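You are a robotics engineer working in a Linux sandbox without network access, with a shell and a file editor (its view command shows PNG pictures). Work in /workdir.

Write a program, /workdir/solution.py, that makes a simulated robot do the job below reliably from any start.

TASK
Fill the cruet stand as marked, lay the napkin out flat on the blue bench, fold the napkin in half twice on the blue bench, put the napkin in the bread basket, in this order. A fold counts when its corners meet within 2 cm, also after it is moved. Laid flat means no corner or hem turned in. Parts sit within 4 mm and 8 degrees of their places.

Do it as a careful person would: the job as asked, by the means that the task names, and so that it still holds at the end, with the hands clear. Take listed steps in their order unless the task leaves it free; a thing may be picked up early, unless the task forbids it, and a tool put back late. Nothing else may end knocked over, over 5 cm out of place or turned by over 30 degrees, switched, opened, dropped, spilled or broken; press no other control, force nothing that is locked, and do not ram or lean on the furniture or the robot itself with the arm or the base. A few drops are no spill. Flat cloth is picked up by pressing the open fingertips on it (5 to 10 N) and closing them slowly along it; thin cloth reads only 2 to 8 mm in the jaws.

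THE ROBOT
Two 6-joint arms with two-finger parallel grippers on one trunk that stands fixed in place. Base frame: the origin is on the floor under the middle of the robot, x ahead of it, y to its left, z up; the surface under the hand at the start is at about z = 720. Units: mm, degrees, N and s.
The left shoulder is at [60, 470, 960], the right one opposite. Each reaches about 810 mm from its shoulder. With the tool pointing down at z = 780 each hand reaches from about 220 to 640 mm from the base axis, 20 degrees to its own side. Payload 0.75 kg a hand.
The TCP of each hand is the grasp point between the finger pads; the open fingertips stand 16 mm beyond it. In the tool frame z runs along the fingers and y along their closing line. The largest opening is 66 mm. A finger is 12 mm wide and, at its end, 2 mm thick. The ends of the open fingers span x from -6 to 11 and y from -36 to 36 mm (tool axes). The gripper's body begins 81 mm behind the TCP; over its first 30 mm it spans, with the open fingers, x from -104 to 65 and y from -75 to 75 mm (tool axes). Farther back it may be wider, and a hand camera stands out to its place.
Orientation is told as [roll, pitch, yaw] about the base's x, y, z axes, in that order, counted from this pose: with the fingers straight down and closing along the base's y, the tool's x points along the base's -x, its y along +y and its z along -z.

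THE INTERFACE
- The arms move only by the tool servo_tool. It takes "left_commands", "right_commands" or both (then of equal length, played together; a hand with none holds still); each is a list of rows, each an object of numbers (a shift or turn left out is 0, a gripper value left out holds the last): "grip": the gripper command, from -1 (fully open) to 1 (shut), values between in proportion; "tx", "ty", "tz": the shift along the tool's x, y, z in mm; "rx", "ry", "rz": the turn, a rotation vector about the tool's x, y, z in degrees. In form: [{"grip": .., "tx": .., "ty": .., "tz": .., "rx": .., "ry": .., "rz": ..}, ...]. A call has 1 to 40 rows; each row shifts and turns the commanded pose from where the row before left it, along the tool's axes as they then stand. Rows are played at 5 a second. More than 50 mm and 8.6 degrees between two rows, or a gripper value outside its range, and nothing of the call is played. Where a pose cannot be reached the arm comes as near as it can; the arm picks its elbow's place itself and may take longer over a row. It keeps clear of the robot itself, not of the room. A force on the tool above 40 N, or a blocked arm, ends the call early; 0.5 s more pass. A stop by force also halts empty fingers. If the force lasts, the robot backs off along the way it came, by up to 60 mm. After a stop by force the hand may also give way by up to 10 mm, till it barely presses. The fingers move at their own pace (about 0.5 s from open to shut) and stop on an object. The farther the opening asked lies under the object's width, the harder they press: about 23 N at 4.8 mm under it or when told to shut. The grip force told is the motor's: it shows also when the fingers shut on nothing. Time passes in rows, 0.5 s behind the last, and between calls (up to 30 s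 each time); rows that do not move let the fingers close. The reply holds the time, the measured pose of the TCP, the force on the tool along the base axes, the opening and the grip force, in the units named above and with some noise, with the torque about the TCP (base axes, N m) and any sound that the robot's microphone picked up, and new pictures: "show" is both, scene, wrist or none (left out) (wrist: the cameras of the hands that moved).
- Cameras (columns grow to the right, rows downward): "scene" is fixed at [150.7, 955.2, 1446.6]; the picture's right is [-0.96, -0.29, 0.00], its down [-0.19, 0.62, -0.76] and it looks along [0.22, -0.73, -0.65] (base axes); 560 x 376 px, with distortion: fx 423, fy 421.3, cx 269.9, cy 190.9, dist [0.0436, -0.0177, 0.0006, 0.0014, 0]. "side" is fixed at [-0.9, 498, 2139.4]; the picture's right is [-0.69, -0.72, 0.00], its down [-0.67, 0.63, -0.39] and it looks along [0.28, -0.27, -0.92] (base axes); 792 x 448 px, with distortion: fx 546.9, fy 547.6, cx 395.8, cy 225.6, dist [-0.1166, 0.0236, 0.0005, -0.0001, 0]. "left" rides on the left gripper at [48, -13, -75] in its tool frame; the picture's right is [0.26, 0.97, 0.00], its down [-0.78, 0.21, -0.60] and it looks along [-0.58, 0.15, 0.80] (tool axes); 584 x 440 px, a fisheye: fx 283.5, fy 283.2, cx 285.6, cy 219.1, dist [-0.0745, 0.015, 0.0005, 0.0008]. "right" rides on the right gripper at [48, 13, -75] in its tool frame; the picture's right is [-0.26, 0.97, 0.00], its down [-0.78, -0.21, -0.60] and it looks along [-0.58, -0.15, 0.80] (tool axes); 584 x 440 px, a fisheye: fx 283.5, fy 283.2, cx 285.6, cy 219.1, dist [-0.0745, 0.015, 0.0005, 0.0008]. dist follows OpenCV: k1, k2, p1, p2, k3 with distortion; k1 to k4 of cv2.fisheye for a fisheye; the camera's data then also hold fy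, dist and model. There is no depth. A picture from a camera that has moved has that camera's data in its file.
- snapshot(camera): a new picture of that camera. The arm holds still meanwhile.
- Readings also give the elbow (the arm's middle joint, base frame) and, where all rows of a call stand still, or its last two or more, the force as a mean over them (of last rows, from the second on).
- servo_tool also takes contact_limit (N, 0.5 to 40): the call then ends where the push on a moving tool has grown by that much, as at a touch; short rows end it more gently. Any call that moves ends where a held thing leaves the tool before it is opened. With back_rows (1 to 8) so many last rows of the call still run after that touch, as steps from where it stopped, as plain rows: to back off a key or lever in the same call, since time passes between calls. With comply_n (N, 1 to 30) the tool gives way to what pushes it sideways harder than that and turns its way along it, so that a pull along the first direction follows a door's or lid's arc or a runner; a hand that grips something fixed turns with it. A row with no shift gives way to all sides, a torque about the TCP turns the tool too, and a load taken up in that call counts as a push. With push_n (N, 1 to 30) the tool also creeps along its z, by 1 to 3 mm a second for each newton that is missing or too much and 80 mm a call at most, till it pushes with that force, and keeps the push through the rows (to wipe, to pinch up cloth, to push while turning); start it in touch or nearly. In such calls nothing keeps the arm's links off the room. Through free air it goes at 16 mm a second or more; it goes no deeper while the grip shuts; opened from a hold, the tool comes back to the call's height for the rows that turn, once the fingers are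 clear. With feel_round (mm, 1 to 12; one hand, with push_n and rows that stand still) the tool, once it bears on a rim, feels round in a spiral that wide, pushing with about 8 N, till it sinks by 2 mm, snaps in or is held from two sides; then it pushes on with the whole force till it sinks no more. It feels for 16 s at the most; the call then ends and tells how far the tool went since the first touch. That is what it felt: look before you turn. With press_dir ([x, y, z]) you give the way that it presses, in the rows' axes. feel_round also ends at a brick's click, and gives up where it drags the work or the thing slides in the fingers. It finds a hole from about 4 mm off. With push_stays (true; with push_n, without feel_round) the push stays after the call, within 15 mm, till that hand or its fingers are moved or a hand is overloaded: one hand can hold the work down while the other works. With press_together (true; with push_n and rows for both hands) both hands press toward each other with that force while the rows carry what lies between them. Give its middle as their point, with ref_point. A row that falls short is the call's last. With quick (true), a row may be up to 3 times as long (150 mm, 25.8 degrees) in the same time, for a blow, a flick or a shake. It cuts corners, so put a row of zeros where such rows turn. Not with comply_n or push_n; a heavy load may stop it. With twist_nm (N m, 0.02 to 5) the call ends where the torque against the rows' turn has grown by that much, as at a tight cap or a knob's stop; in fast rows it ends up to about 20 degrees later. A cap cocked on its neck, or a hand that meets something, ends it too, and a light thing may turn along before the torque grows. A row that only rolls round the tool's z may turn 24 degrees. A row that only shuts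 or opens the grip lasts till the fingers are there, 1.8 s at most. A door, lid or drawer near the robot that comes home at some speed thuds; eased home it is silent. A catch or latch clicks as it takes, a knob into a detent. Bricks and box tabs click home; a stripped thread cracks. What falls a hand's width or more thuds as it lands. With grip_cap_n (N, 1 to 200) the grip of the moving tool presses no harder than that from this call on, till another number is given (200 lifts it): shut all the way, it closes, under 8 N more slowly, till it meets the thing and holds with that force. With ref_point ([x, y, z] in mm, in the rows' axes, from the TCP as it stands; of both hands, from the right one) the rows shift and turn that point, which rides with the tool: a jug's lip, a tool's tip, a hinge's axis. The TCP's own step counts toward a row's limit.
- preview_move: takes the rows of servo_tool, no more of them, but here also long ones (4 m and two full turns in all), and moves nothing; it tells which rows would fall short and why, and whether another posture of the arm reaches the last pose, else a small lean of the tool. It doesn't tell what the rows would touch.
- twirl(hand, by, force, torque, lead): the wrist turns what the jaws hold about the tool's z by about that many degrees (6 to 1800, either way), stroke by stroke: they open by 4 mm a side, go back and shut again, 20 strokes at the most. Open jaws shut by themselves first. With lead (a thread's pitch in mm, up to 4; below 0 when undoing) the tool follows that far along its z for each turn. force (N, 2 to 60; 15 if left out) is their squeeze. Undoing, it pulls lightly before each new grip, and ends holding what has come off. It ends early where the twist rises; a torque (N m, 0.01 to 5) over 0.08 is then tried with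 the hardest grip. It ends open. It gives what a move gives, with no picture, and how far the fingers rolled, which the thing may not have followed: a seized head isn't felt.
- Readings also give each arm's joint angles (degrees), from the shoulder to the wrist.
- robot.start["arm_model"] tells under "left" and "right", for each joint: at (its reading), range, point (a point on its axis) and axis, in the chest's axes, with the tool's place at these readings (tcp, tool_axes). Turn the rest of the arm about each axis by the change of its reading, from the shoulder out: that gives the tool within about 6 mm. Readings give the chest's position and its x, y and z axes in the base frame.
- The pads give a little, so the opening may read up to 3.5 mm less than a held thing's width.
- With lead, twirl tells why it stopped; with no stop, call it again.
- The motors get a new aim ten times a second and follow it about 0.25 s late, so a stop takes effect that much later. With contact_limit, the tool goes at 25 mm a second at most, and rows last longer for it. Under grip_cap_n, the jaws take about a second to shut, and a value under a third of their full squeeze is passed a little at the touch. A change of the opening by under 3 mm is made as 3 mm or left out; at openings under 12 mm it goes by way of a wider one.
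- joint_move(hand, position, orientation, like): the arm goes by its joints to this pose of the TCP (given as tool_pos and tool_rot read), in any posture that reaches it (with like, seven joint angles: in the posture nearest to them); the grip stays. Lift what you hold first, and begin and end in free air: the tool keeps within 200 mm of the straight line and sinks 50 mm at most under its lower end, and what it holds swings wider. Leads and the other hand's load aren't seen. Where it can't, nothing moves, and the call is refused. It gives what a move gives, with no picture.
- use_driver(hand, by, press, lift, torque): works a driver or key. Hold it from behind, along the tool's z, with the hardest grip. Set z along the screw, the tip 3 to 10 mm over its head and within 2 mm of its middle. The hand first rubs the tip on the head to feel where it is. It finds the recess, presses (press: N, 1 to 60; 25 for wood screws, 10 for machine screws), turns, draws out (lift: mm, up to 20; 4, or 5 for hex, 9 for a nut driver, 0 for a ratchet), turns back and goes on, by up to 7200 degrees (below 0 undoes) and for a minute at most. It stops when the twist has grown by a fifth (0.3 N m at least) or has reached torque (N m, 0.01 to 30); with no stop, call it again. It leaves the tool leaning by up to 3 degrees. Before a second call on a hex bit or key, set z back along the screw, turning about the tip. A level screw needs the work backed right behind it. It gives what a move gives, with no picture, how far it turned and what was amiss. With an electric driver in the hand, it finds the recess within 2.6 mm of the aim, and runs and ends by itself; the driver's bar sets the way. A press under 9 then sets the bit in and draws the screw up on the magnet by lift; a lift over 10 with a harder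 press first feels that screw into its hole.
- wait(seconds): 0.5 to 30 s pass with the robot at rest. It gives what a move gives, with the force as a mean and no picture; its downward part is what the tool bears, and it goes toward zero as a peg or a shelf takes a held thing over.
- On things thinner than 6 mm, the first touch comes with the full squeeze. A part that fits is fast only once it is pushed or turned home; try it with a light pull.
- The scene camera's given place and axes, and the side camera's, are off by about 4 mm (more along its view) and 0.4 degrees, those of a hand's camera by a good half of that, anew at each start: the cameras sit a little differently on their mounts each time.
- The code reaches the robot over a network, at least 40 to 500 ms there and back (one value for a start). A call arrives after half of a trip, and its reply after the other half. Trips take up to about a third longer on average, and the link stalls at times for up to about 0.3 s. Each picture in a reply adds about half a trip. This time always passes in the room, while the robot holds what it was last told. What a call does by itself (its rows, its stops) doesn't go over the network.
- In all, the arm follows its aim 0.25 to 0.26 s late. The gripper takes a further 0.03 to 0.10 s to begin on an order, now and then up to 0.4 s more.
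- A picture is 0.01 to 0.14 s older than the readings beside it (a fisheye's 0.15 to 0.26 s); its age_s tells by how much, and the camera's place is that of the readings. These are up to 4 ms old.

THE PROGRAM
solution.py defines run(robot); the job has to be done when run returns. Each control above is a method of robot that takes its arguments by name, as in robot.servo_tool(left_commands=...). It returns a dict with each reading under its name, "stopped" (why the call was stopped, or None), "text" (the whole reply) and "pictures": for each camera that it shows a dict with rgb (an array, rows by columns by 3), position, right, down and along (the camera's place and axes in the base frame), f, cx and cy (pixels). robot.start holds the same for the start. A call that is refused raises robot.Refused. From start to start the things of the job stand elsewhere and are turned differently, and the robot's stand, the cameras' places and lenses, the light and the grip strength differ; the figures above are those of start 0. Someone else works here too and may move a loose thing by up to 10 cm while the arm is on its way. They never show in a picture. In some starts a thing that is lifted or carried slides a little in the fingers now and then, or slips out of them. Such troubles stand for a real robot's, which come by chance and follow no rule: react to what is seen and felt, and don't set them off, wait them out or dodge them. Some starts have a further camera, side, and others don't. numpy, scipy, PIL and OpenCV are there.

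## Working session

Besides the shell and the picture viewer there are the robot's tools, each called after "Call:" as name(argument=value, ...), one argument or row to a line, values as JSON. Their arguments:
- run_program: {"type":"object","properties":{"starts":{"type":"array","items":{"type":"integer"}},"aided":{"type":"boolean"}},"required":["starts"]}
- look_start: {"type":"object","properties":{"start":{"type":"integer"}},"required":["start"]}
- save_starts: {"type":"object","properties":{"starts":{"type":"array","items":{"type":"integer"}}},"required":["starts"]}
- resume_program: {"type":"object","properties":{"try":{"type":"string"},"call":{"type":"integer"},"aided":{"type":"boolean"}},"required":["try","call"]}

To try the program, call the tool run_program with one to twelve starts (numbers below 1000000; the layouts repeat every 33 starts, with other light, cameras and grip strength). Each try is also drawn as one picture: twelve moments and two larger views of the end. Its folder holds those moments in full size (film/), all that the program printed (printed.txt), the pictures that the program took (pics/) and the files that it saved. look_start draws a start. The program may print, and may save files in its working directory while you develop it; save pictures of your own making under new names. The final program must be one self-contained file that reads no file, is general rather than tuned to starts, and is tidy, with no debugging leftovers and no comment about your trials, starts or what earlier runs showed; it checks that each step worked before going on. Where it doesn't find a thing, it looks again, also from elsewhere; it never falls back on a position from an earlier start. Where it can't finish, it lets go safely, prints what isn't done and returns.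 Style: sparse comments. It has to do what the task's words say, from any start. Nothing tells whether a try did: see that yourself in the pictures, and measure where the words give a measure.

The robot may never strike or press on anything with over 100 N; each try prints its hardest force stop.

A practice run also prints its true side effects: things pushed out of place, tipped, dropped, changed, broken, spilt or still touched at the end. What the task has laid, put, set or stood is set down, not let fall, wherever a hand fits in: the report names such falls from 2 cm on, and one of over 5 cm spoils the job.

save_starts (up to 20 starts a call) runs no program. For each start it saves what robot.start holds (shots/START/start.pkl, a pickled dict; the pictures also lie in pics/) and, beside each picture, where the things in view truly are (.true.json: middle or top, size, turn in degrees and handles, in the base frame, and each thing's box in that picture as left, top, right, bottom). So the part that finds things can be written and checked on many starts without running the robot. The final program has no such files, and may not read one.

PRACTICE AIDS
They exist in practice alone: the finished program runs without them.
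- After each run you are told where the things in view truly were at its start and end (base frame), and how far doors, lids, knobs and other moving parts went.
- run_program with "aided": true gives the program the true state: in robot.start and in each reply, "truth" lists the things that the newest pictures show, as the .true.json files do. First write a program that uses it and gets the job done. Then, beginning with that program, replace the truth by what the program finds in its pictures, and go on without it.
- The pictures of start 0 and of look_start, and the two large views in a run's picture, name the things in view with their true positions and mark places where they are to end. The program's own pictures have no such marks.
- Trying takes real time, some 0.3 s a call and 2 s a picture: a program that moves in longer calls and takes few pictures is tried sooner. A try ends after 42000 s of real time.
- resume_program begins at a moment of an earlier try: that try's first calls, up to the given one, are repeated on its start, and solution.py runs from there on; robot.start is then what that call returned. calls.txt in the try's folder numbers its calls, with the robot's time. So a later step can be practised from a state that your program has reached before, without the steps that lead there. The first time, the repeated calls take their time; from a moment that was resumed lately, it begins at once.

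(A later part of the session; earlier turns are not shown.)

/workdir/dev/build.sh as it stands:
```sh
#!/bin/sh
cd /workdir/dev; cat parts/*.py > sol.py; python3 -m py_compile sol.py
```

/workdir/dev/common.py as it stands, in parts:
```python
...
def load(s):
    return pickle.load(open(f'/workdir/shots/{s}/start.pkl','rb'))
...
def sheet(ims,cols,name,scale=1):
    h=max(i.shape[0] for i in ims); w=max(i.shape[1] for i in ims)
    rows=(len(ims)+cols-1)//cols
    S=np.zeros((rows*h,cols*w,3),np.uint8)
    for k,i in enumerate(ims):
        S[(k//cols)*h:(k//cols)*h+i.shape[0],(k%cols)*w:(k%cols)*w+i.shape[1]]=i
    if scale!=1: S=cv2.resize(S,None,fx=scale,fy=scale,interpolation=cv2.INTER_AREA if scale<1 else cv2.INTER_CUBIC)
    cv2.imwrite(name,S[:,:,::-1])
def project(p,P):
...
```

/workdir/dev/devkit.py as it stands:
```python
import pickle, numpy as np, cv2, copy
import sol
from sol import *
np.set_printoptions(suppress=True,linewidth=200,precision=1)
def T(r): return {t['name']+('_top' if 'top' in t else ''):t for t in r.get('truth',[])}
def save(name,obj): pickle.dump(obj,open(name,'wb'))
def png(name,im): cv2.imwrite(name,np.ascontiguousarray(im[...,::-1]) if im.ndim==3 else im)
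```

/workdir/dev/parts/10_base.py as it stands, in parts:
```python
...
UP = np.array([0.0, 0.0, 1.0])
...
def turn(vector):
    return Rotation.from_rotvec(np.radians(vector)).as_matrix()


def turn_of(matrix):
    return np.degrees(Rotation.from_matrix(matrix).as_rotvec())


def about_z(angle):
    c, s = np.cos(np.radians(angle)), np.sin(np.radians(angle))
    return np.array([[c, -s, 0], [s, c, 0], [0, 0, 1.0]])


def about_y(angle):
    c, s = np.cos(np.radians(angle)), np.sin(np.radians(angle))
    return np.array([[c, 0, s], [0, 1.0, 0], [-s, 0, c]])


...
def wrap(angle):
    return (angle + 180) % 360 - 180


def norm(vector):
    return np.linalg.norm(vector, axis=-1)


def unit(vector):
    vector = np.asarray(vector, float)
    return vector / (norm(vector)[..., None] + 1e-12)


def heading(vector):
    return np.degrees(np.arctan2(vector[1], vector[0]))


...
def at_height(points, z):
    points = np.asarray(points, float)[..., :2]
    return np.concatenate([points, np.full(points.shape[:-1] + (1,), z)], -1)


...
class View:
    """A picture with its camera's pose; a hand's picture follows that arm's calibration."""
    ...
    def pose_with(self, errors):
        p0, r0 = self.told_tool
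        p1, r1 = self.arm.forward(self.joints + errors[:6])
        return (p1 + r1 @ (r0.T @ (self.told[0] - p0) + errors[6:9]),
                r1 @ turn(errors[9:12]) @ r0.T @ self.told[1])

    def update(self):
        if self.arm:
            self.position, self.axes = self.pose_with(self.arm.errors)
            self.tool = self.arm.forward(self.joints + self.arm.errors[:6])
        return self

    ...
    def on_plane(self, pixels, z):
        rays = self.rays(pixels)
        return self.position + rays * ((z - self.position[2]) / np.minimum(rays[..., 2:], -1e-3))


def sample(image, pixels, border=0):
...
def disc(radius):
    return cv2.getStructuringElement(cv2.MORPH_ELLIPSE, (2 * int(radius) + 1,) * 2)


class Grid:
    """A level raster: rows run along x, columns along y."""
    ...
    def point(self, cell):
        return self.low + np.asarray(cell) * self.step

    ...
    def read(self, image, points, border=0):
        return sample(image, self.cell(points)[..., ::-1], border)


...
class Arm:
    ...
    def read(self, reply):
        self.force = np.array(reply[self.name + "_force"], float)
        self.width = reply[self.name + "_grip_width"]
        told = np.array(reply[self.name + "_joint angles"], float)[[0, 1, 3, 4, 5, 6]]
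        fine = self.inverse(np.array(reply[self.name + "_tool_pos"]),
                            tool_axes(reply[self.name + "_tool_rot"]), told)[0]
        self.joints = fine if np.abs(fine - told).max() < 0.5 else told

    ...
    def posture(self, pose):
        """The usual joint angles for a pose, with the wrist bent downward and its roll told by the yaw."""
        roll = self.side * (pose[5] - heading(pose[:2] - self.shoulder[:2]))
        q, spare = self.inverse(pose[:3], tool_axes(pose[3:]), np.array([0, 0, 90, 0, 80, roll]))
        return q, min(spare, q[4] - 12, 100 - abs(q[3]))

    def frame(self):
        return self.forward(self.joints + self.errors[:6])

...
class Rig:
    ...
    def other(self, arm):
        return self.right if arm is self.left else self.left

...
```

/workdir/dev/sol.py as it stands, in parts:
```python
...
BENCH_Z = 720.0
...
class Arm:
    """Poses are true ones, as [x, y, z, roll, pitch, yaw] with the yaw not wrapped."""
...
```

Call:
run_program(
  starts=[12],
  aided=true,
)

```text
start 12: the program ran to its end; ended at 97 s after 87 calls; force stops 0; side effects: none; picture: runs/006_start12/film.png
truly, at the start (base frame, mm): cruet stand middle [308.0, 309.0, 798.0], turned -75.0 degrees; oil flask middle [249.0, 477.0, 783.0], turned 97.0 degrees; vinegar flask middle [602.0, 421.0, 783.0], turned -34.0 degrees; salt shaker middle [604.0, 222.0, 752.0], turned -107.0 degrees; pepper shaker middle [479.0, 263.0, 752.0], turned 72.0 degrees; toothpick pot middle [319.0, 517.0, 753.0], turned -2.0 degrees; napkin middle [434.0, 63.0, 739.0], its own corners [[379.0, 53.0, 721.0], [442.0, -37.0, 723.0], [475.0, 126.0, 740.0], [381.0, 186.0, 721.0]], 25% lying open; blue bench top [440.0, 60.0, 720.0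], turned -90.0 degrees; bread basket top [355.0, -260.0, 726.0], turned -90.0 degrees; bread basket middle [355.0, -260.0, 735.0], turned -90.0 degrees
truly, at the end (base frame, mm): cruet stand middle [308.0, 309.0, 798.0], turned -75.0 degrees; oil flask middle [249.0, 477.0, 783.0], turned 97.0 degrees; vinegar flask middle [602.0, 421.0, 783.0], turned -34.0 degrees; salt shaker middle [604.0, 222.0, 752.0], turned -107.0 degrees; pepper shaker middle [479.0, 263.0, 752.0], turned 72.0 degrees; toothpick pot middle [319.0, 517.0, 753.0], turned -2.0 degrees; napkin middle [434.0, 63.0, 739.0], its own corners [[379.0, 53.0, 721.0], [442.0, -37.0, 723.0], [475.0, 126.0, 740.0], [381.0, 186.0, 721.0]], 25% lying open; blue bench top [440.0, 60.0, 720.0], turned -90.0 degrees; bread basket top [355.0, -260.0, 726.0], turned -90.0 degrees; bread basket middle [355.0, -260.0, 735.0], turned -90.0 degrees
right 2.7 [290. -70. 960.   0. -45.  45.] [-1.5  1.7 -4.9  0.   0.9 -0.2] 10 ['stopped:None', "right joints allow a turn about the tool's z of:[120.0, -230.0]"]
left 11.0 [ 450.  130.  900.    0.    0. -190.] [4.7 3.3 0.3 0.2 0.3 0.4] 26 ['stopped:None', "left joints allow a turn about the tool's z of:[20.0, -320.0]"]
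[-0.6 -0.7  0.4 -0.1 -0.3 -0.3]
left 14.6 [ 450.  130.  900.    0.    0. -170.] [-0.7  0.6 -4.4 -0.4  0.1 -0.2] 34 ['stopped:None', "left joints allow a turn about the tool's z of:[40.0, -300.0]"]
left 66.8 [ 450.  130.  940.    0.    0. -190.] [-0.6  0.7 -5.9 -0.6 -0.7 -0.2] 26 ['stopped:None', "left joints allow a turn about the tool's z of:[20.0, -320.0]"]
left 74.8 [459. 263. 880.   0. -25.   0.] [-2.1 -1.4  4.2 -0.2  0.1  0.2] 23 ['stopped:None', "left joints allow a turn about the tool's z of:[220.0, -120.0]"]
left 76.5 [459. 263. 940.   0. -25.   0.] [ 0.8 -1.2 -9.8  0.3  0.2 -0.3] 33 ['stopped:None', "left joints allow a turn about the tool's z of:[220.0, -130.0]"]
left 77.8 [524. 222. 920.   0. -10.   0.] [ 0.4  1.8  8.8 -0.1 -1.   0.1] 39 ['stopped:None', "left joints allow a turn about the tool's z of:[200.0, -140.0]"]
left 80.8 [584. 222. 940.   0. -25.   0.] [ 0.5  1.9 -8.   0.6  0.3 -0.5] 38 ['stopped:None', "left joints allow a turn about the tool's z of:[210.0, -140.0]"]
left 84.6 [582. 421. 880.   0. -25.   0.] [-2.8  0.   7.  -0.2 -0.5  0.1] 24 ['stopped:None', "left joints allow a turn about the tool's z of:[180.0, -160.0]"]
left 86.2 [582. 421. 940.   0. -25.   0.] [ 0.8  0.2 -9.7  0.   0.8  0.1] 34 ['stopped:None', "left joints allow a turn about the tool's z of:[180.0, -160.0]"]
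[1.3 1.3 3.5 0.2 0.3 0.2] [-0.   0.1 -0.3 -0.   0.   0. ]
```

```bash
cd /workdir/dev; cat > b1.py <<'E'
from common import sheet
from devkit import *
D=pickle.load(open('/workdir/runs/006_start12/log.pkl','rb'))
ims=[]
def plane(v,fr,axis):
    p,R=fr
    a=np.arange(-130,130,.7); z=np.arange(-260,30,.7)
    A,Z=np.meshgrid(a,z); P=np.zeros(A.shape+(3,)); P[...,axis]=A; P[...,2]=Z
    im=sample(v.rgb,v.project(P@R.T+p)); im=(255*(im/255.)**.55).astype(np.uint8)
    for g in range(-120,130,20):
        im[::3,int((g+130)/.7)]=(255,255,0) if g%100 else (255,0,0)
    for g in range(-240,30,20):
        im[int((g+260)/.7),::3]=(255,255,0) if g%100 else (255,0,0)
    return im
for vs in [D['views'],D['v2']]:
    dirs=np.array([unit((fr[1].T@(v.position-fr[0]))[:2]) for v,fr,w in vs])
    for axis,d in [(0,[0,1]),(0,[0,-1]),(1,[1,0]),(1,[-1,0])]:
        k=np.argmax(dirs@d); v,fr,w=vs[k]; print(k,w,fr[1].T@(v.position-fr[0])); ims.append(plane(v,fr,axis))
sheet(ims,4,'o.png')
E
python3 b1.py
```

```text
15 66.0 [157.2 307.3 -77.5]
7 66.0 [ -41.3 -342.2  -75.2]
12 66.0 [346.  20. -81.]
3 66.0 [-345.   -19.9  -75.6]
0 34.0 [156.  307.5 -76.6]
5 34.0 [  18.2 -345.1  -82.8]
2 34.0 [344.   16.5 -78.6]
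8 34.0 [-345.1  -17.8  -79. ]
```

View /workdir/dev/o.png

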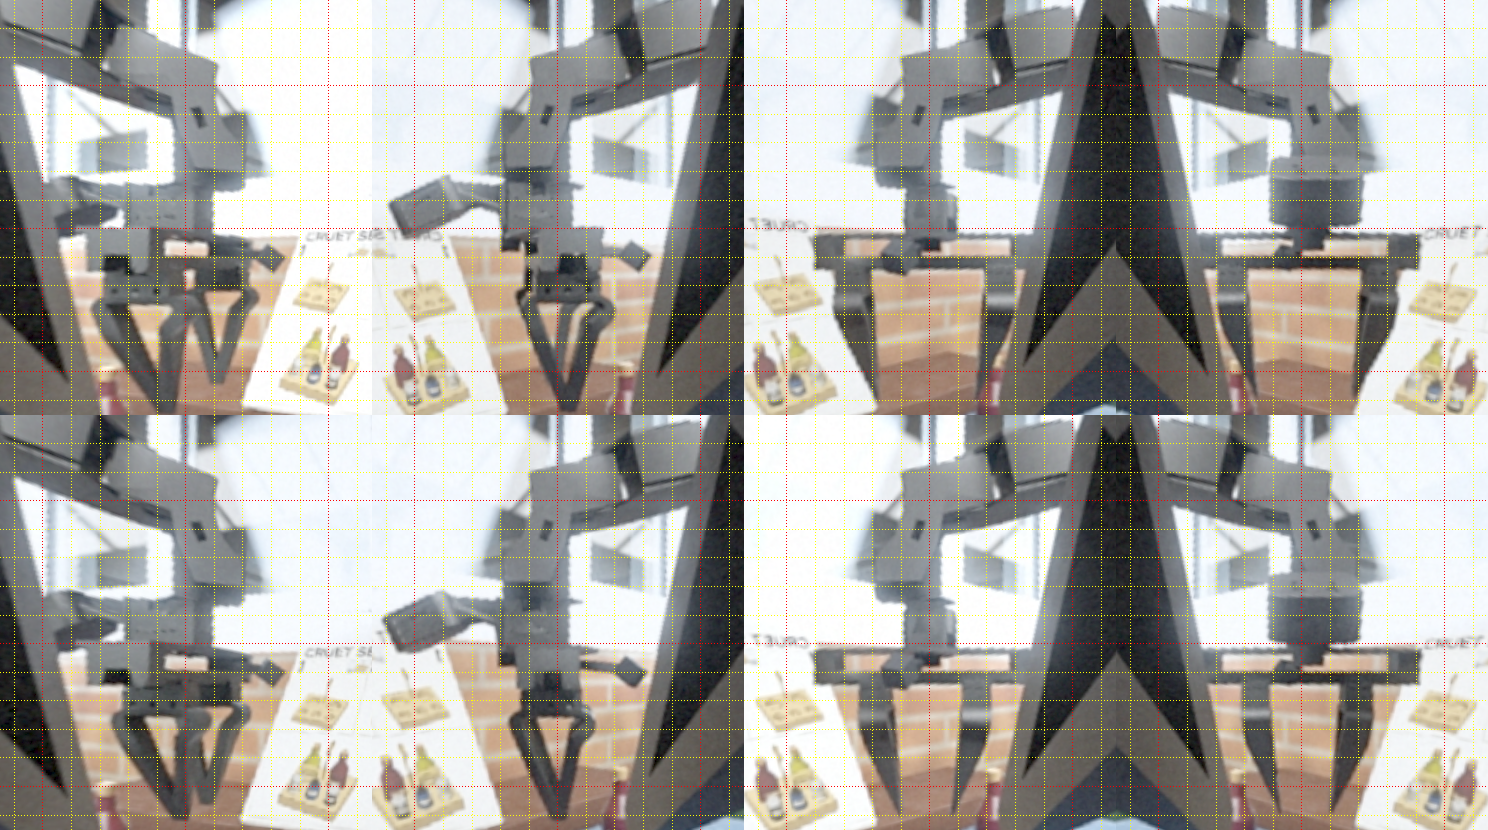

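```bash
cd /workdir
cd dev; cat > b2.py <<'E'
from common import sheet
from devkit import *
D=pickle.load(open('/workdir/runs/006_start12/log.pkl','rb'))
ims=[]
for n,v in D['close']:
    c=np.array(D['T'][n]['centre']); 
    u=v.project(c).astype(int); im=cv2.getRectSubPix(v.rgb,(150,150),tuple(map(float,u))); ims.append(cv2.resize(im,(300,300),interpolation=cv2.INTER_CUBIC))
ims=ims[0::2]+ims[1::2]
for n in ['pepper shaker','salt shaker','vinegar flask','toothpick pot','oil flask']:
    c=np.array(D['T'][n]['centre']); best=None
    vs=[v for _,v in D['close']]+[D['bg']]
    for v in vs:
        d=v.position-c; u=v.project(c); el=np.degrees(np.arctan2(d[2],norm(d[:2])))
        if 40<u[0]<540 and 20<u[1]<420 and sample(cv2.erode(v.rgb.max(2),disc(0)),v.project(np.array([c+[0,0,z] for z in (-25,0,25)]))).min()>(25 if 'pep' in n else 55):
            sc=np.cos(np.radians(el))/norm(d)
            if best is None or sc>best[0]: best=(sc,v,el,d)
    _,v,el,d=best; e=unit([d[1],-d[0],0]); print(n,el,norm(d))
    A,Z=np.meshgrid(np.arange(-75,75,.5),np.arange(140,-10,-.5)); P=at_height(c,720)+A[...,None]*e+Z[...,None]*UP
    im=sample(v.rgb,v.project(P))
    for g in range(-60,70,10): im[::4,int((g+75)*2)]=(255,255,0) if g%50 else (255,0,0)
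    for g in range(0,140,10): im[int((140-g)*2),::4]=(255,255,0) if g%50 else (255,0,0)
    ims.append(im)
sheet(ims,5,'o.png')
E
python3 b2.py
```

```text
pepper shaker 61.65605331704316 204.77480608275764
salt shaker 40.77805985799885 279.08809889783106
vinegar flask 57.10684445406007 180.1640450774554
toothpick pot 41.25117607735538 355.4084263612831
oil flask 59.30038915076282 224.831031244833
```

View /workdir/dev/o.png

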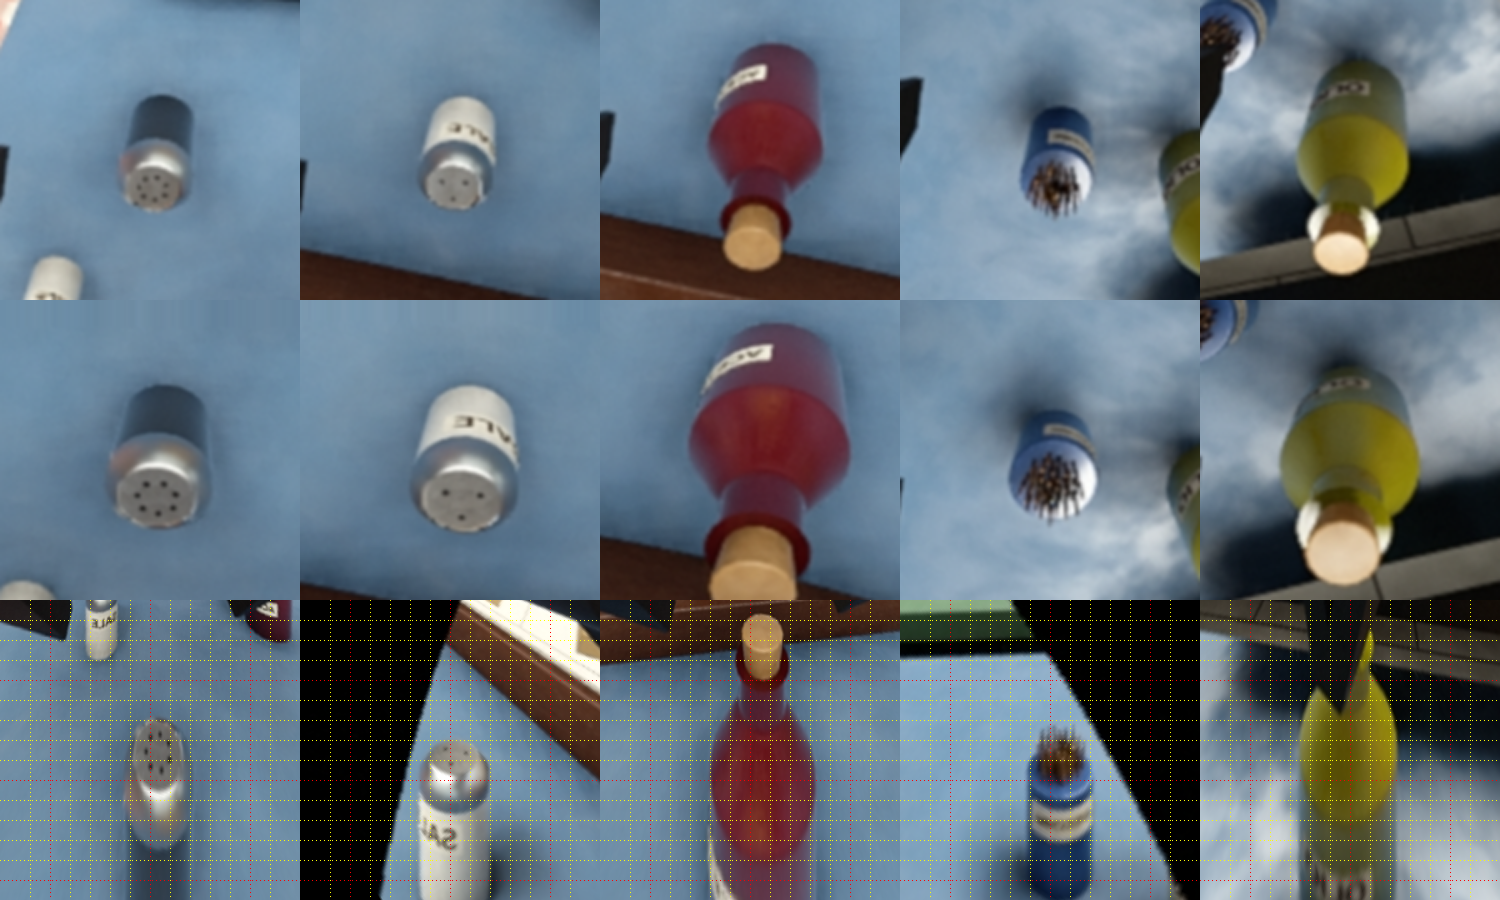

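```bash
cd /workdir/dev; cat > parts/20_stand.py <<'E'


# ---------------------------------------------------------------- seeing: edges and masks

def finger_outline(width, sign):
    """Cross-sections of one finger in the tool frame."""
    levels = [(18, -6, 11, 4), (0, -9, 14, 9), (-25, -20, 23, 17), (-45, -28, 30, 23), (-72, -28, 27, 24)]
    return [np.array([[x, sign * (width / 2 + y), z] for x in (x0, x1) for y in (-1, thick)], float)
            for z, x0, x1, thick in levels]


def paint_hull(mask, view, points):
    pixels = np.clip(view.project(points), -2000, 2000)
    cv2.fillConvexPoly(mask, cv2.convexHull(np.round(pixels).astype(np.int32)), 1)


def blind(view, margin=7):
    """Where a picture shows the hand's own fingers, or nothing."""
    mask = np.zeros(view.rgb.shape[:2], np.uint8)
    if view.arm:
        position, axes = view.tool
        for sign in (1, -1):
            sections = finger_outline(view.width, sign)
            for a, b in zip(sections, sections[1:]):
                steps = np.linspace(a, b, 4)
                for k in range(3):
                    paint_hull(mask, view, steps[k:k + 2].reshape(-1, 3) @ axes.T + position)
        mask[norm(np.stack(np.indices(mask.shape)[::-1], -1) - view.middle) > view.focal[0]] = 1
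        mask[int(view.middle[1] + 0.62 * view.focal[1]):] = 1
        mask = cv2.dilate(mask, disc(margin))
    mask[:2] = mask[-2:] = mask[:, :2] = mask[:, -2:] = 1
    return mask


def edge_normals(view, points, tangents, outward, pose=None):
    pixels = view.project(points, pose)
    along = view.project(points + 0.5 * tangents, pose) - pixels
    normals = unit(along[..., ::-1] * [1, -1])
    side = np.sum(normals * (view.project(points + 0.5 * outward, pose) - pixels), -1)
    return pixels, normals * np.sign(side)[..., None]


def nearest_edges(image, pixels, normals, reach, strength):
    """The strongest step near each pixel along its normal; strength turns colour steps into a number."""
    offsets = np.arange(-reach - 1, reach + 1.01, 0.5)
    values = sample(image, pixels[:, None] + normals[:, None] * offsets[:, None])
    steps, offsets = strength(values[:, :-2] - values[:, 2:]), offsets[1:-1]
    best = np.argmax((steps * np.exp(-0.5 * (offsets / reach) ** 2))[:, 1:-1], 1) + 1
    a, b, c = (steps[np.arange(len(best)), best + k] for k in (-1, 0, 1))
    shift = offsets[best] + 0.5 * np.clip(0.5 * (a - c) / np.minimum(a - 2 * b + c, -1e-6), -1, 1)
    return pixels + normals * shift[:, None], b


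def smooth(view, sigma=0.7):
    return cv2.GaussianBlur(view.rgb.astype(np.float32), (0, 0), sigma)


def circle(count):
    angles = np.linspace(0, 2 * np.pi, count, endpoint=False)
    return np.stack([np.cos(angles), np.sin(angles), np.zeros(count)], -1)


# ---------------------------------------------------------------- the cruet stand

STAND_HALF = np.array([85.0, 70.0])
STAND_TOP = BENCH_Z + 27
WELL_FLOOR = BENCH_Z + 7
HANDLE = np.array([0.0, 28.0])
HANDLE_TOP = BENCH_Z + 156
# The wells as they are marked, with the lettering upright: OLIO, ACETO; SALE, STECCHINI, PEPE.
WELLS = {"oil flask": (-43, 28, 26), "vinegar flask": (43, 28, 26),
         "salt shaker": (-56, -36, 18), "toothpick pot": (0, -36, 18), "pepper shaker": (56, -36, 18)}


def stand_edges():
    points, normals = [], []
    for x, y, radius in WELLS.values():
        ring = circle(int(radius * 1.3))
        points.append([x, y, 0] + radius * ring)
        normals.append(-ring)
    wells = sum(map(len, points))
    for axis, sign in itertools.product((0, 1), (1, -1)):
        side = np.zeros((30, 3))
        side[:, 1 - axis] = np.linspace(-0.92, 0.92, 30) * STAND_HALF[1 - axis]
        side[:, axis] = sign * STAND_HALF[axis]
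        points.append(side)
        normals.append(np.tile(sign * np.eye(3)[axis], (30, 1)))
    points = np.vstack(points)
    return points, np.vstack(normals), np.arange(len(points)) < wells


def on_stand(stand, points):
    """From the stand's frame, whose origin is the middle of its top, to the base frame."""
    return np.asarray(points, float) @ about_z(stand[2]).T + [stand[0], stand[1], STAND_TOP]


def stand_pattern(yaw, step):
    reach = int(125 / step)
    local = (np.stack(np.indices((2 * reach + 1,) * 2), -1) - reach) * step @ about_z(yaw)[:2, :2]
    outside = (np.abs(local) - STAND_HALF).max(-1)
    pattern = (outside < 0).astype(np.float32)
    for x, y, radius in WELLS.values():
        pattern[norm(local - [x, y]) < radius] = 0.35
    weight = (outside < 14).astype(np.float32)
    return pattern, weight


def stand_guesses(view, around=None, hidden=None):
    """Likely [x, y, yaw] of the stand in one picture, best first."""
    step = 3.0
    grid = Grid((30, -250), (820, 820), step) if around is None else Grid(around[:2] - 175, around[:2] + 175, step)
    pixels = view.project(at_height(grid.points, STAND_TOP))
    wood = sample(smooth(view) @ np.float32([0.8, 0.5, -0.55]), pixels)
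    seen = (sample(blind(view) if hidden is None else hidden, pixels, 1) == 0).astype(np.float32)
    guesses = []
    for yaw in np.arange(0, 360, 6.0) if around is None else around[2] + np.arange(-9, 10, 3):
        pattern, weight = stand_pattern(yaw, step)
        n, f, ff, t, tt, ft = (cv2.matchTemplate(a, b * weight, cv2.TM_CCORR) for a, b in [
            (seen, 1), (wood * seen, 1), (wood ** 2 * seen, 1),
            (seen, pattern), (seen, pattern ** 2), (wood * seen, pattern)])
        n = np.maximum(n, 1)
        spread = np.maximum(ff - f * f / n, 100 * n) * np.maximum(tt - t * t / n, 0.05 * n)
        score = (ft - f * t / n) / np.sqrt(spread) * np.minimum(1, n / weight.sum() + 0.3)
        cell = np.unravel_index(np.argmax(score), score.shape)
        guesses.append((score[cell], np.r_[grid.point(np.array(cell) + len(pattern) // 2), yaw]))
    guesses.sort(key=lambda guess: -guess[0])
    kept = []
    for score, guess in guesses:
        if score > 0.35 and all(abs(wrap(guess[2] - other[2])) > 30 for other in kept):
            kept.append(guess)
    return kept[:3]


class Sighting:
    """A camera's pose in the stand's frame, fitted to the edges of the stand's top."""

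    def __init__(self, view, stand, hidden=None, reaches=(8, 6, 4, 3, 2, 2)):
        self.view = view
        hidden = blind(view) if hidden is None else hidden
        points, normals, in_well = stand_edges()
        image = smooth(view)
        channels = np.where(in_well[:, None], [0.45, 0.55, 0.0], [1.0, 0.2, -0.4])
        position = about_z(-stand[2]) @ (view.position - on_stand(stand, np.zeros(3)))
        axes = about_z(-stand[2]) @ view.axes
        prior = np.array([80, 80, 80, 40, 40, 40, 4.0])
        fit = np.zeros(7)
        self.count = self.share = 0

        def pose(x):
            return position + x[:3], turn(x[3:6]) @ axes

        for reach in reaches:
            pixels, across = edge_normals(view, points, np.cross(normals, UP), normals, pose(fit))
            found, step = nearest_edges(image, pixels, across, reach, lambda d: np.einsum("nkc,nc->nk", d, channels))
            shown = sample(hidden, pixels, 1) == 0
            good = shown & (step > 3)
            if good.sum() < 40:
                return

            def misfit(x):
                gaps = np.sum((view.project(points[good], pose(x)) - found[good]) * across[good], 1)
                return np.r_[gaps + x[6], x / prior]

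            result = least_squares(misfit, fit, loss="cauchy", f_scale=reach / 6, max_nfev=12)
            fit = result.x
        close = np.abs(result.fun[:-7]) < 0.7
        self.count = int(close.sum())
        self.share = min((close & (in_well[good] == kind)).sum() / max((shown & (in_well == kind)).sum(), 12)
                         for kind in (True, False))
        self.position, self.axes = pose(fit)
        spread = np.linalg.inv(result.jac.T @ result.jac)[:6, :6] * 0.45 ** 2
        self.whiten = np.linalg.inv(np.linalg.cholesky(spread + np.diag([0.3] * 3 + [0.06] * 3) ** 2))

    def sure(self):
        return self.count >= 70 and self.share > 0.55

    def stand(self):
        """Where the stand is by this picture alone."""
        axes = self.view.axes @ self.axes.T
        middle = self.view.on_plane(self.view.project(np.zeros(3), (self.position, self.axes)), STAND_TOP)
        return np.r_[middle[:2], heading(axes[:, 0])]

    def misfit(self, errors, stand):
        position, axes = self.view.pose_with(errors)
        back = about_z(-stand[2])
        return self.whiten @ np.r_[back @ (position - on_stand(stand, np.zeros(3))) - self.position,
                                   turn_of(back @ axes @ self.axes.T)]


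def sight_stand(view, around=None, hidden=None):
    """Looks for the stand near where it was, then anywhere."""
    for guesses in ([lambda: [around], lambda: stand_guesses(view, around, hidden)] if around is not None else []) + [
            lambda: stand_guesses(view, None, hidden)]:
        sightings = [sighting for sighting in (Sighting(view, guess, hidden) for guess in guesses()) if sighting.sure()]
        if sightings:
            return max(sightings, key=lambda sighting: sighting.count)
    return None


class Calibration:
    """Fits the arms' joint zeros and camera mounts, and the stand's place, to all sightings of the stand."""

    PRIOR = np.array([2, 1, 1, 4, 3, 4, 1.8, 1.8, 1.8, 0.25, 0.25, 0.25])

    def __init__(self, arms):
        self.arms, self.sightings, self.places = arms, [], []

    @property
    def stand(self):
        return self.places[-1] if self.places else None

    def add(self, sighting):
        """Returns whether the stand turned out to have been moved."""
        known = sum(old.view.arm is sighting.view.arm for old, _ in self.sightings)
        seen = sighting.stand()
        limits = (6, 2.5) if known >= 4 else (25, 6) if known >= 2 else (70, 15)
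        moved = not self.places or norm(seen[:2] - self.stand[:2]) > limits[0] or \
            abs(wrap(seen[2] - self.stand[2])) > limits[1]
        if moved:
            self.places.append(seen)
        self.sightings.append((sighting, len(self.places) - 1))
        self.solve()
        return moved

    def solve(self):
        state = np.r_[np.concatenate([arm.errors for arm in self.arms]), np.ravel(self.places)]
        prior = np.r_[np.tile(self.PRIOR ** -2.0, 2), np.zeros(len(state) - 24)]
        for _ in range(3):
            matrix, slope = np.diag(prior + 1e-6), prior * state
            for sighting, place in self.sightings:
                used = np.r_[12 * self.arms.index(sighting.view.arm) + np.arange(12), 24 + 3 * place + np.arange(3)]
                x = state[used]
                misfit = sighting.misfit(x[:12], x[12:])
                if not hasattr(sighting, "slopes") or np.abs(sighting.at - x).max() > 1:
                    sighting.at = x
                    sighting.slopes = np.array([sighting.misfit(y[:12], y[12:]) - misfit
                                                for y in x + 0.01 * np.eye(15)]).T / 0.01
                weight = 1 / (1 + misfit @ misfit / 25) if sighting is not self.sightings[-1][0] or _ else 1
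                matrix[np.ix_(used, used)] += weight * sighting.slopes.T @ sighting.slopes
                slope[used] += weight * sighting.slopes.T @ misfit
            state = state - np.linalg.solve(matrix, slope)
        for k, arm in enumerate(self.arms):
            arm.errors = state[12 * k:12 * k + 12]
            arm.goal = arm.pose()
        self.places = list(state[24:].reshape(-1, 3))
E
./build.sh; cat > b3.py <<'E'
from common import sheet
from devkit import *
import time,sys
np.set_printoptions(precision=2)
ims=[]; out={}
for s in [0,3,7,12]:
    D=pickle.load(open(f'/workdir/runs/004_start{s}/log.pkl','rb'))
    arms=[Arm(D['start'],h) for h in ['left','right']]; C=Calibration(arms); t=D['T']['cruet stand']
    t0=time.time(); vs=[]; log=''
    for i,l in enumerate(D['log']):
        a=arms[l['h']=='right']; a.read(l['r']); v=View(l['pic'],a); vs.append(v)
        S=sight_stand(v,C.stand)
        if S is None: log+='-'; continue
        log+='M' if C.add(S) else '.'
        if i in(4,25,31): print('  ',i,C.stand-[*t['centre'][:2],t['yaw']%360],a.errors)
    print(s,log,round(time.time()-t0),C.stand,t['centre'],t['yaw'],arms[0].errors,arms[1].errors)
    print('  chi',np.round([np.sum(S.misfit(S.view.arm.errors,C.places[p])**2) for S,p in C.sightings]).astype(int))
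    out[s]=(C,[v.update() for v in vs],D['T'])
    for v in (vs[1],vs[30]):
        im=v.rgb.copy(); m=blind(v); im[m-cv2.erode(m,disc(1))>0]=(0,255,0); ims.append(im)
save('cal.pkl',out)
sheet(ims[:3],3,'o.png',.8)
E
python3 b3.py
```

```text
   4 [  16.24    9.15 -358.87] [-0.    0.18 -0.37 -4.54 -3.14  1.3   1.43  0.7   1.4   0.24 -0.09 -0.02]
   25 [  16.81    9.21 -358.85] [-0.04  0.57 -0.65 -4.5  -3.11  1.19  1.53  0.93  0.66  0.23 -0.19 -0.03]
0 M.................-...-....-.---......-....-..-..... 10 [331.96 357.06 -68.43] [320.0, 361.0, 798.0] -67.0 [ 2.63  0.6  -0.7  -4.47 -3.1   1.26  1.55  0.87  0.67  0.24 -0.19 -0.03] [-1.33  0.29 -0.26  0.2   2.24 -2.    0.91  1.08 -4.34 -0.09 -0.19 -0.02]
  chi [ 7  7  3  8 15  1  2  3  3 90  1  5  2  6  4 11  2 10  1  3  3  2  3  9  3  1  3  2 11 10  4  4  0  5  3  5  8  3  5  2  1  3  3]
   4 [  10.26    0.06 -360.05] [ 0.    0.02 -0.32 -0.32 -2.21  5.86 -0.34  0.83 -1.78  0.11 -0.18 -0.04]
   31 [   9.36   -1.77 -360.42] [ 1.74  1.34 -1.3  -6.75 -0.26 -2.8  -2.61  1.15  0.59 -0.21 -0.03 -0.04]
3 M................-.......--...-..-..-..-....MM-MM... 13 [348.9  405.91 -90.36] [340.0, 410.0, 798.0] -90.0 [ 0.6   0.1  -0.27 -0.37 -2.26  6.09 -0.71  0.77 -2.5   0.12 -0.13 -0.04] [ 1.73  0.6  -0.39 -6.84 -0.44 -2.75 -2.93  1.13  2.99 -0.19 -0.02 -0.03]
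  chi [    1     1     2     1     4     3     3     1     2     3     3     2     8     4     5     4     6     2     5     3     2    12     5     3     6     3     5     4     6     2     3     7    11
    15     4     4     9 23047     6 50689     4     2     7     8]
   4 [   3.31   -3.08 -360.82] [ 0.01 -0.55  0.53  1.36 -1.55 -0.35  0.03  2.04  0.04  0.2  -0.25 -0.03]
   25 [   2.58   -2.76 -360.73] [-0.11 -0.49  0.54  1.43 -1.45 -0.41 -0.02  2.41  0.33  0.22 -0.23 -0.04]
   31 [   3.62   -1.66 -360.38] [ 0.68  0.33 -0.16 -2.41 -0.74  4.11 -2.36  1.7   1.44 -0.05 -0.13 -0.02]
7 M.....-.-.....................-...-...-.-..........- 8 [282.43 278.06 -78.41] [279.0, 280.0, 798.0] -78.0 [-0.37 -0.5   0.55  1.44 -1.46 -0.36 -0.01  2.36  0.33  0.22 -0.24 -0.04] [ 0.7   0.14  0.04 -2.4  -0.73  4.12 -1.85  1.63  2.34 -0.07 -0.22 -0.02]
  chi [6 3 3 2 2 6 3 6 4 7 2 1 1 4 3 2 2 3 2 5 6 2 2 6 3 2 5 2 1 8 1 2 2 1 1 1 1 5 3 1 1 3 3 1 6]
   4 [  -5.34   -0.94 -359.99] [-0.02 -0.32  0.31  0.04  1.58 -0.87 -0.53 -0.25  0.33  0.15  0.09  0.01]
   31 [  -6.16   -0.56 -360.3 ] [-0.26 -0.98  1.13  1.62  0.67  1.19  2.86  3.49 -1.97  0.05 -0.19 -0.04]
12 M..............-....-....--..MM.........-........... 9 [303.68 310.64 -75.25] [308.0, 309.0, 798.0] -75.0 [-0.23 -0.22  0.22 -0.03  1.52 -1.1  -0.31  0.32 -0.11  0.09  0.11  0.  ] [-0.33 -0.45  0.35  1.61  0.93  1.12  2.7   3.22 -1.97  0.04 -0.25 -0.04]
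  chi [   3   11    2    3    5    4    3    3    9    3    6    2    2    2    1    3    3    2    1    2    2    2    1    9   14 1855    2    1    5    1    4    3    2    6    3    2   10    1    4
    3    3    2    1    2    7    3    2]
```

View /workdir/dev/o.png

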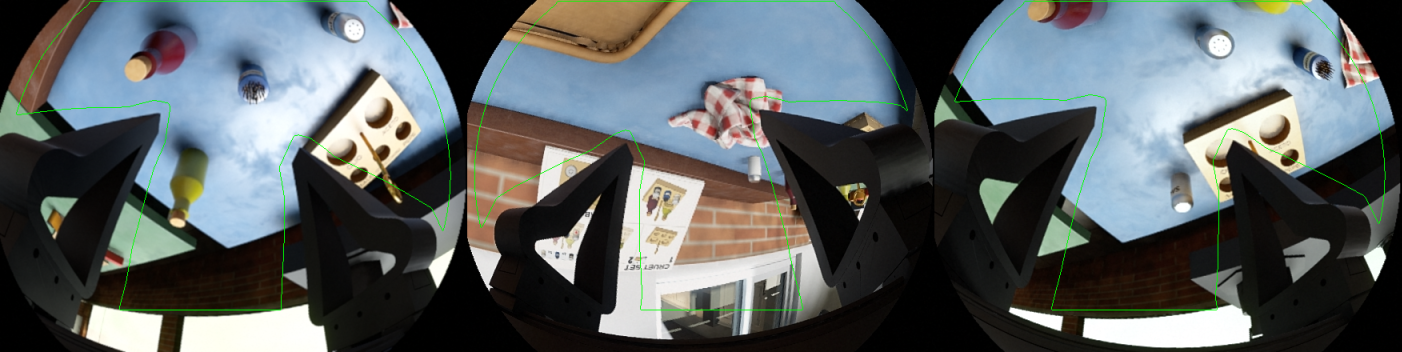

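```bash
cd /workdir/dev; cat > b4.py <<'E'
from devkit import *
np.set_printoptions(precision=2)
out=pickle.load(open('cal.pkl','rb'))
def fk(a,q,e):
    sh=a.shoulder+e[12:15]; s=a.side
    tau2=5.4*np.sin(np.radians(q[1]+a.crank))+3*np.sin(np.radians(q[1]+q[2]))
    q=q+e[:6]+np.array([0,e[18]*tau2/5,e[19]*np.sin(np.radians(q[1]+q[2])),0,0,0])
    base=turn([e[20],e[21],0])@about_z(-s*q[0]); fore=base@about_y(q[1]+q[2]); ax=fore@about_z(-s*q[3])@about_y(q[4])@about_z(-s*q[5])
    return sh+(a.upper+e[15])*(base@about_y(q[1]+a.crank))[:,2]+(a.fore+e[16])*fore[:,2]+a.hand*ax[:,2]+e[17]*UP,ax
base=np.r_[2,1,1,4,3,4,[1.8]*3,[.25]*3,[1e-3]*10,.3,.3,.3]
for name,idx,val in [('none',[],0),('dz',[17],5),('base',[12,13,14],10),('links',[15,16,17],5),('flex',[17,18,19],[5,1,1]),('tilt',[17,20,21],[5,1,1])]:
    print(name)
    for s,(C,vs,Tr) in out.items():
        t=Tr['cruet stand']; line=''
        for a in C.arms:
            Ss=[S for S,p in C.sightings if S.view.arm is a and np.sum(S.misfit(a.errors,C.places[p])**2)<60 and norm(C.places[p][:2]-t['centre'][:2])<25]
            pr=base.copy(); pr[idx]=val
            def f(e):
                st=np.array([*t['centre'][:2],t['yaw']])+e[22:]; r=[]
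                for S in Ss:
                    v=S.view; p0,r0=v.told_tool; p1,r1=fk(a,v.joints,e)
                    P=p1+r1@(r0.T@(v.told[0]-p0)+e[6:9]); A=r1@turn(e[9:12])@r0.T@v.told[1]; b=about_z(-st[2])
                    r.append(S.whiten@np.r_[b@(P-on_stand(st,np.zeros(3)))-S.position,turn_of(b@A@S.axes.T)])
                return np.r_[np.ravel(r),e/pr]
            R=least_squares(f,np.zeros(25),x_scale=pr,max_nfev=6)
            line+=f' | {a.name[0]} {2*R.cost/len(Ss):.1f} {R.x[idx]}'+(f' {R.x[:6]}' if name in('dz','base') else '')
        print(' ',s,line)
E
time python3 b4.py
```

```text
none
  0  | l 39.5 [] | r 4.3 []
  3  | l 27.0 [] | r 6.1 []
  7  | l 6.8 [] | r 3.2 []
  12  | l 6.8 [] | r 3.8 []
dz
  0  | l 38.9 [-2.58] [ 2.87 -0.56  0.53 -4.55 -3.12  1.33] | r 4.2 [1.37] [-0.52  0.36 -0.25  0.21  2.21 -2.1 ]
  3  | l 26.9 [-0.99] [ 0.54 -0.45  0.41 -0.45 -2.28  6.01] | r 5.9 [1.64] [ 2.3   0.65 -0.33 -6.83 -0.48 -2.88]
  7  | l 6.6 [-1.88] [-0.3  -0.79  0.83  1.43 -1.38 -0.38] | r 3.0 [-1.12] [ 0.98  0.12 -0.04 -2.4  -0.7   4.1 ]
  12  | l 6.3 [-2.08] [-0.57 -0.18 -0.14  0.01  1.68 -1.01] | r 3.7 [-0.7] [-0.64 -0.47  0.31  1.61  0.95  1.14]
base
  0  | l 4.4 [-14.68  -3.79  -2.63] [ 1.13  0.36 -0.75 -4.52 -2.89  1.18] | r 3.9 [ 6.45 -1.07  0.6 ] [-0.1   0.3  -0.18  0.22  2.23 -2.09]
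  3  | l 2.7 [-9.92 -0.74 -2.21] [-0.02 -0.04 -0.37 -0.42 -2.07  5.93] | r 4.4 [-4.04  4.64 -0.49] [ 1.94  0.45 -0.11 -6.82 -0.44 -2.9 ]
  7  | l 3.5 [-4.83  0.03 -1.46] [-0.81 -0.56  0.47  1.44 -1.33 -0.41] | r 2.6 [ 1.25  1.19 -1.89] [ 1.03  0.03  0.06 -2.4  -0.68  4.09]
  12  | l 2.6 [ 4.27 -0.25 -1.87] [-0.21 -0.31  0.13  0.    1.65 -1.03] | r 3.4 [ 6.57 -3.14  0.  ] [-0.13 -0.4   0.24  1.61  0.94  1.16]
links
  0  | l 32.0 [-2.08 -4.31 -3.82] | r 3.8 [0.84 0.58 0.14]
  3  | l 20.5 [-2.7  -3.15 -1.05] | r 4.1 [ 2.48  1.02 -1.22]
  7  | l 5.7 [-0.44 -1.68 -3.13] | r 2.1 [ 1.69  0.26 -2.63]
  12  | l 3.0 [ 1.2   2.36 -1.03] | r 3.3 [ 1.63 -0.8  -2.73]
flex
  0  | l 31.6 [-5.73  1.18 -0.24] | r 3.9 [ 1.33  0.06 -0.49]
  3  | l 22.2 [-3.33  0.71  0.2 ] | r 5.7 [ 1.76  0.04 -0.42]
  7  | l 5.9 [-3.28  0.34  0.03] | r 3.0 [-1.05  0.   -0.13]
  12  | l 4.1 [-0.05 -0.49 -0.15] | r 3.5 [-1.03  0.13 -0.07]
tilt
  0  | l 22.5 [-0.88  1.24  2.07] | r 2.9 [ 1.15 -0.07 -0.31]
  3  | l 19.4 [0.6  0.25 1.33] | r 5.2 [ 1.69 -0.1  -0.22]
  7  | l 6.0 [-1.41  0.33  0.1 ] | r 2.9 [-1.36  0.19 -0.19]
  12  | l 6.0 [-2.36 -0.17 -0.23] | r 3.3 [-0.43  0.01  0.17]
real	0m17.289s
user	0m17.393s
sys	0m0.084s
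```

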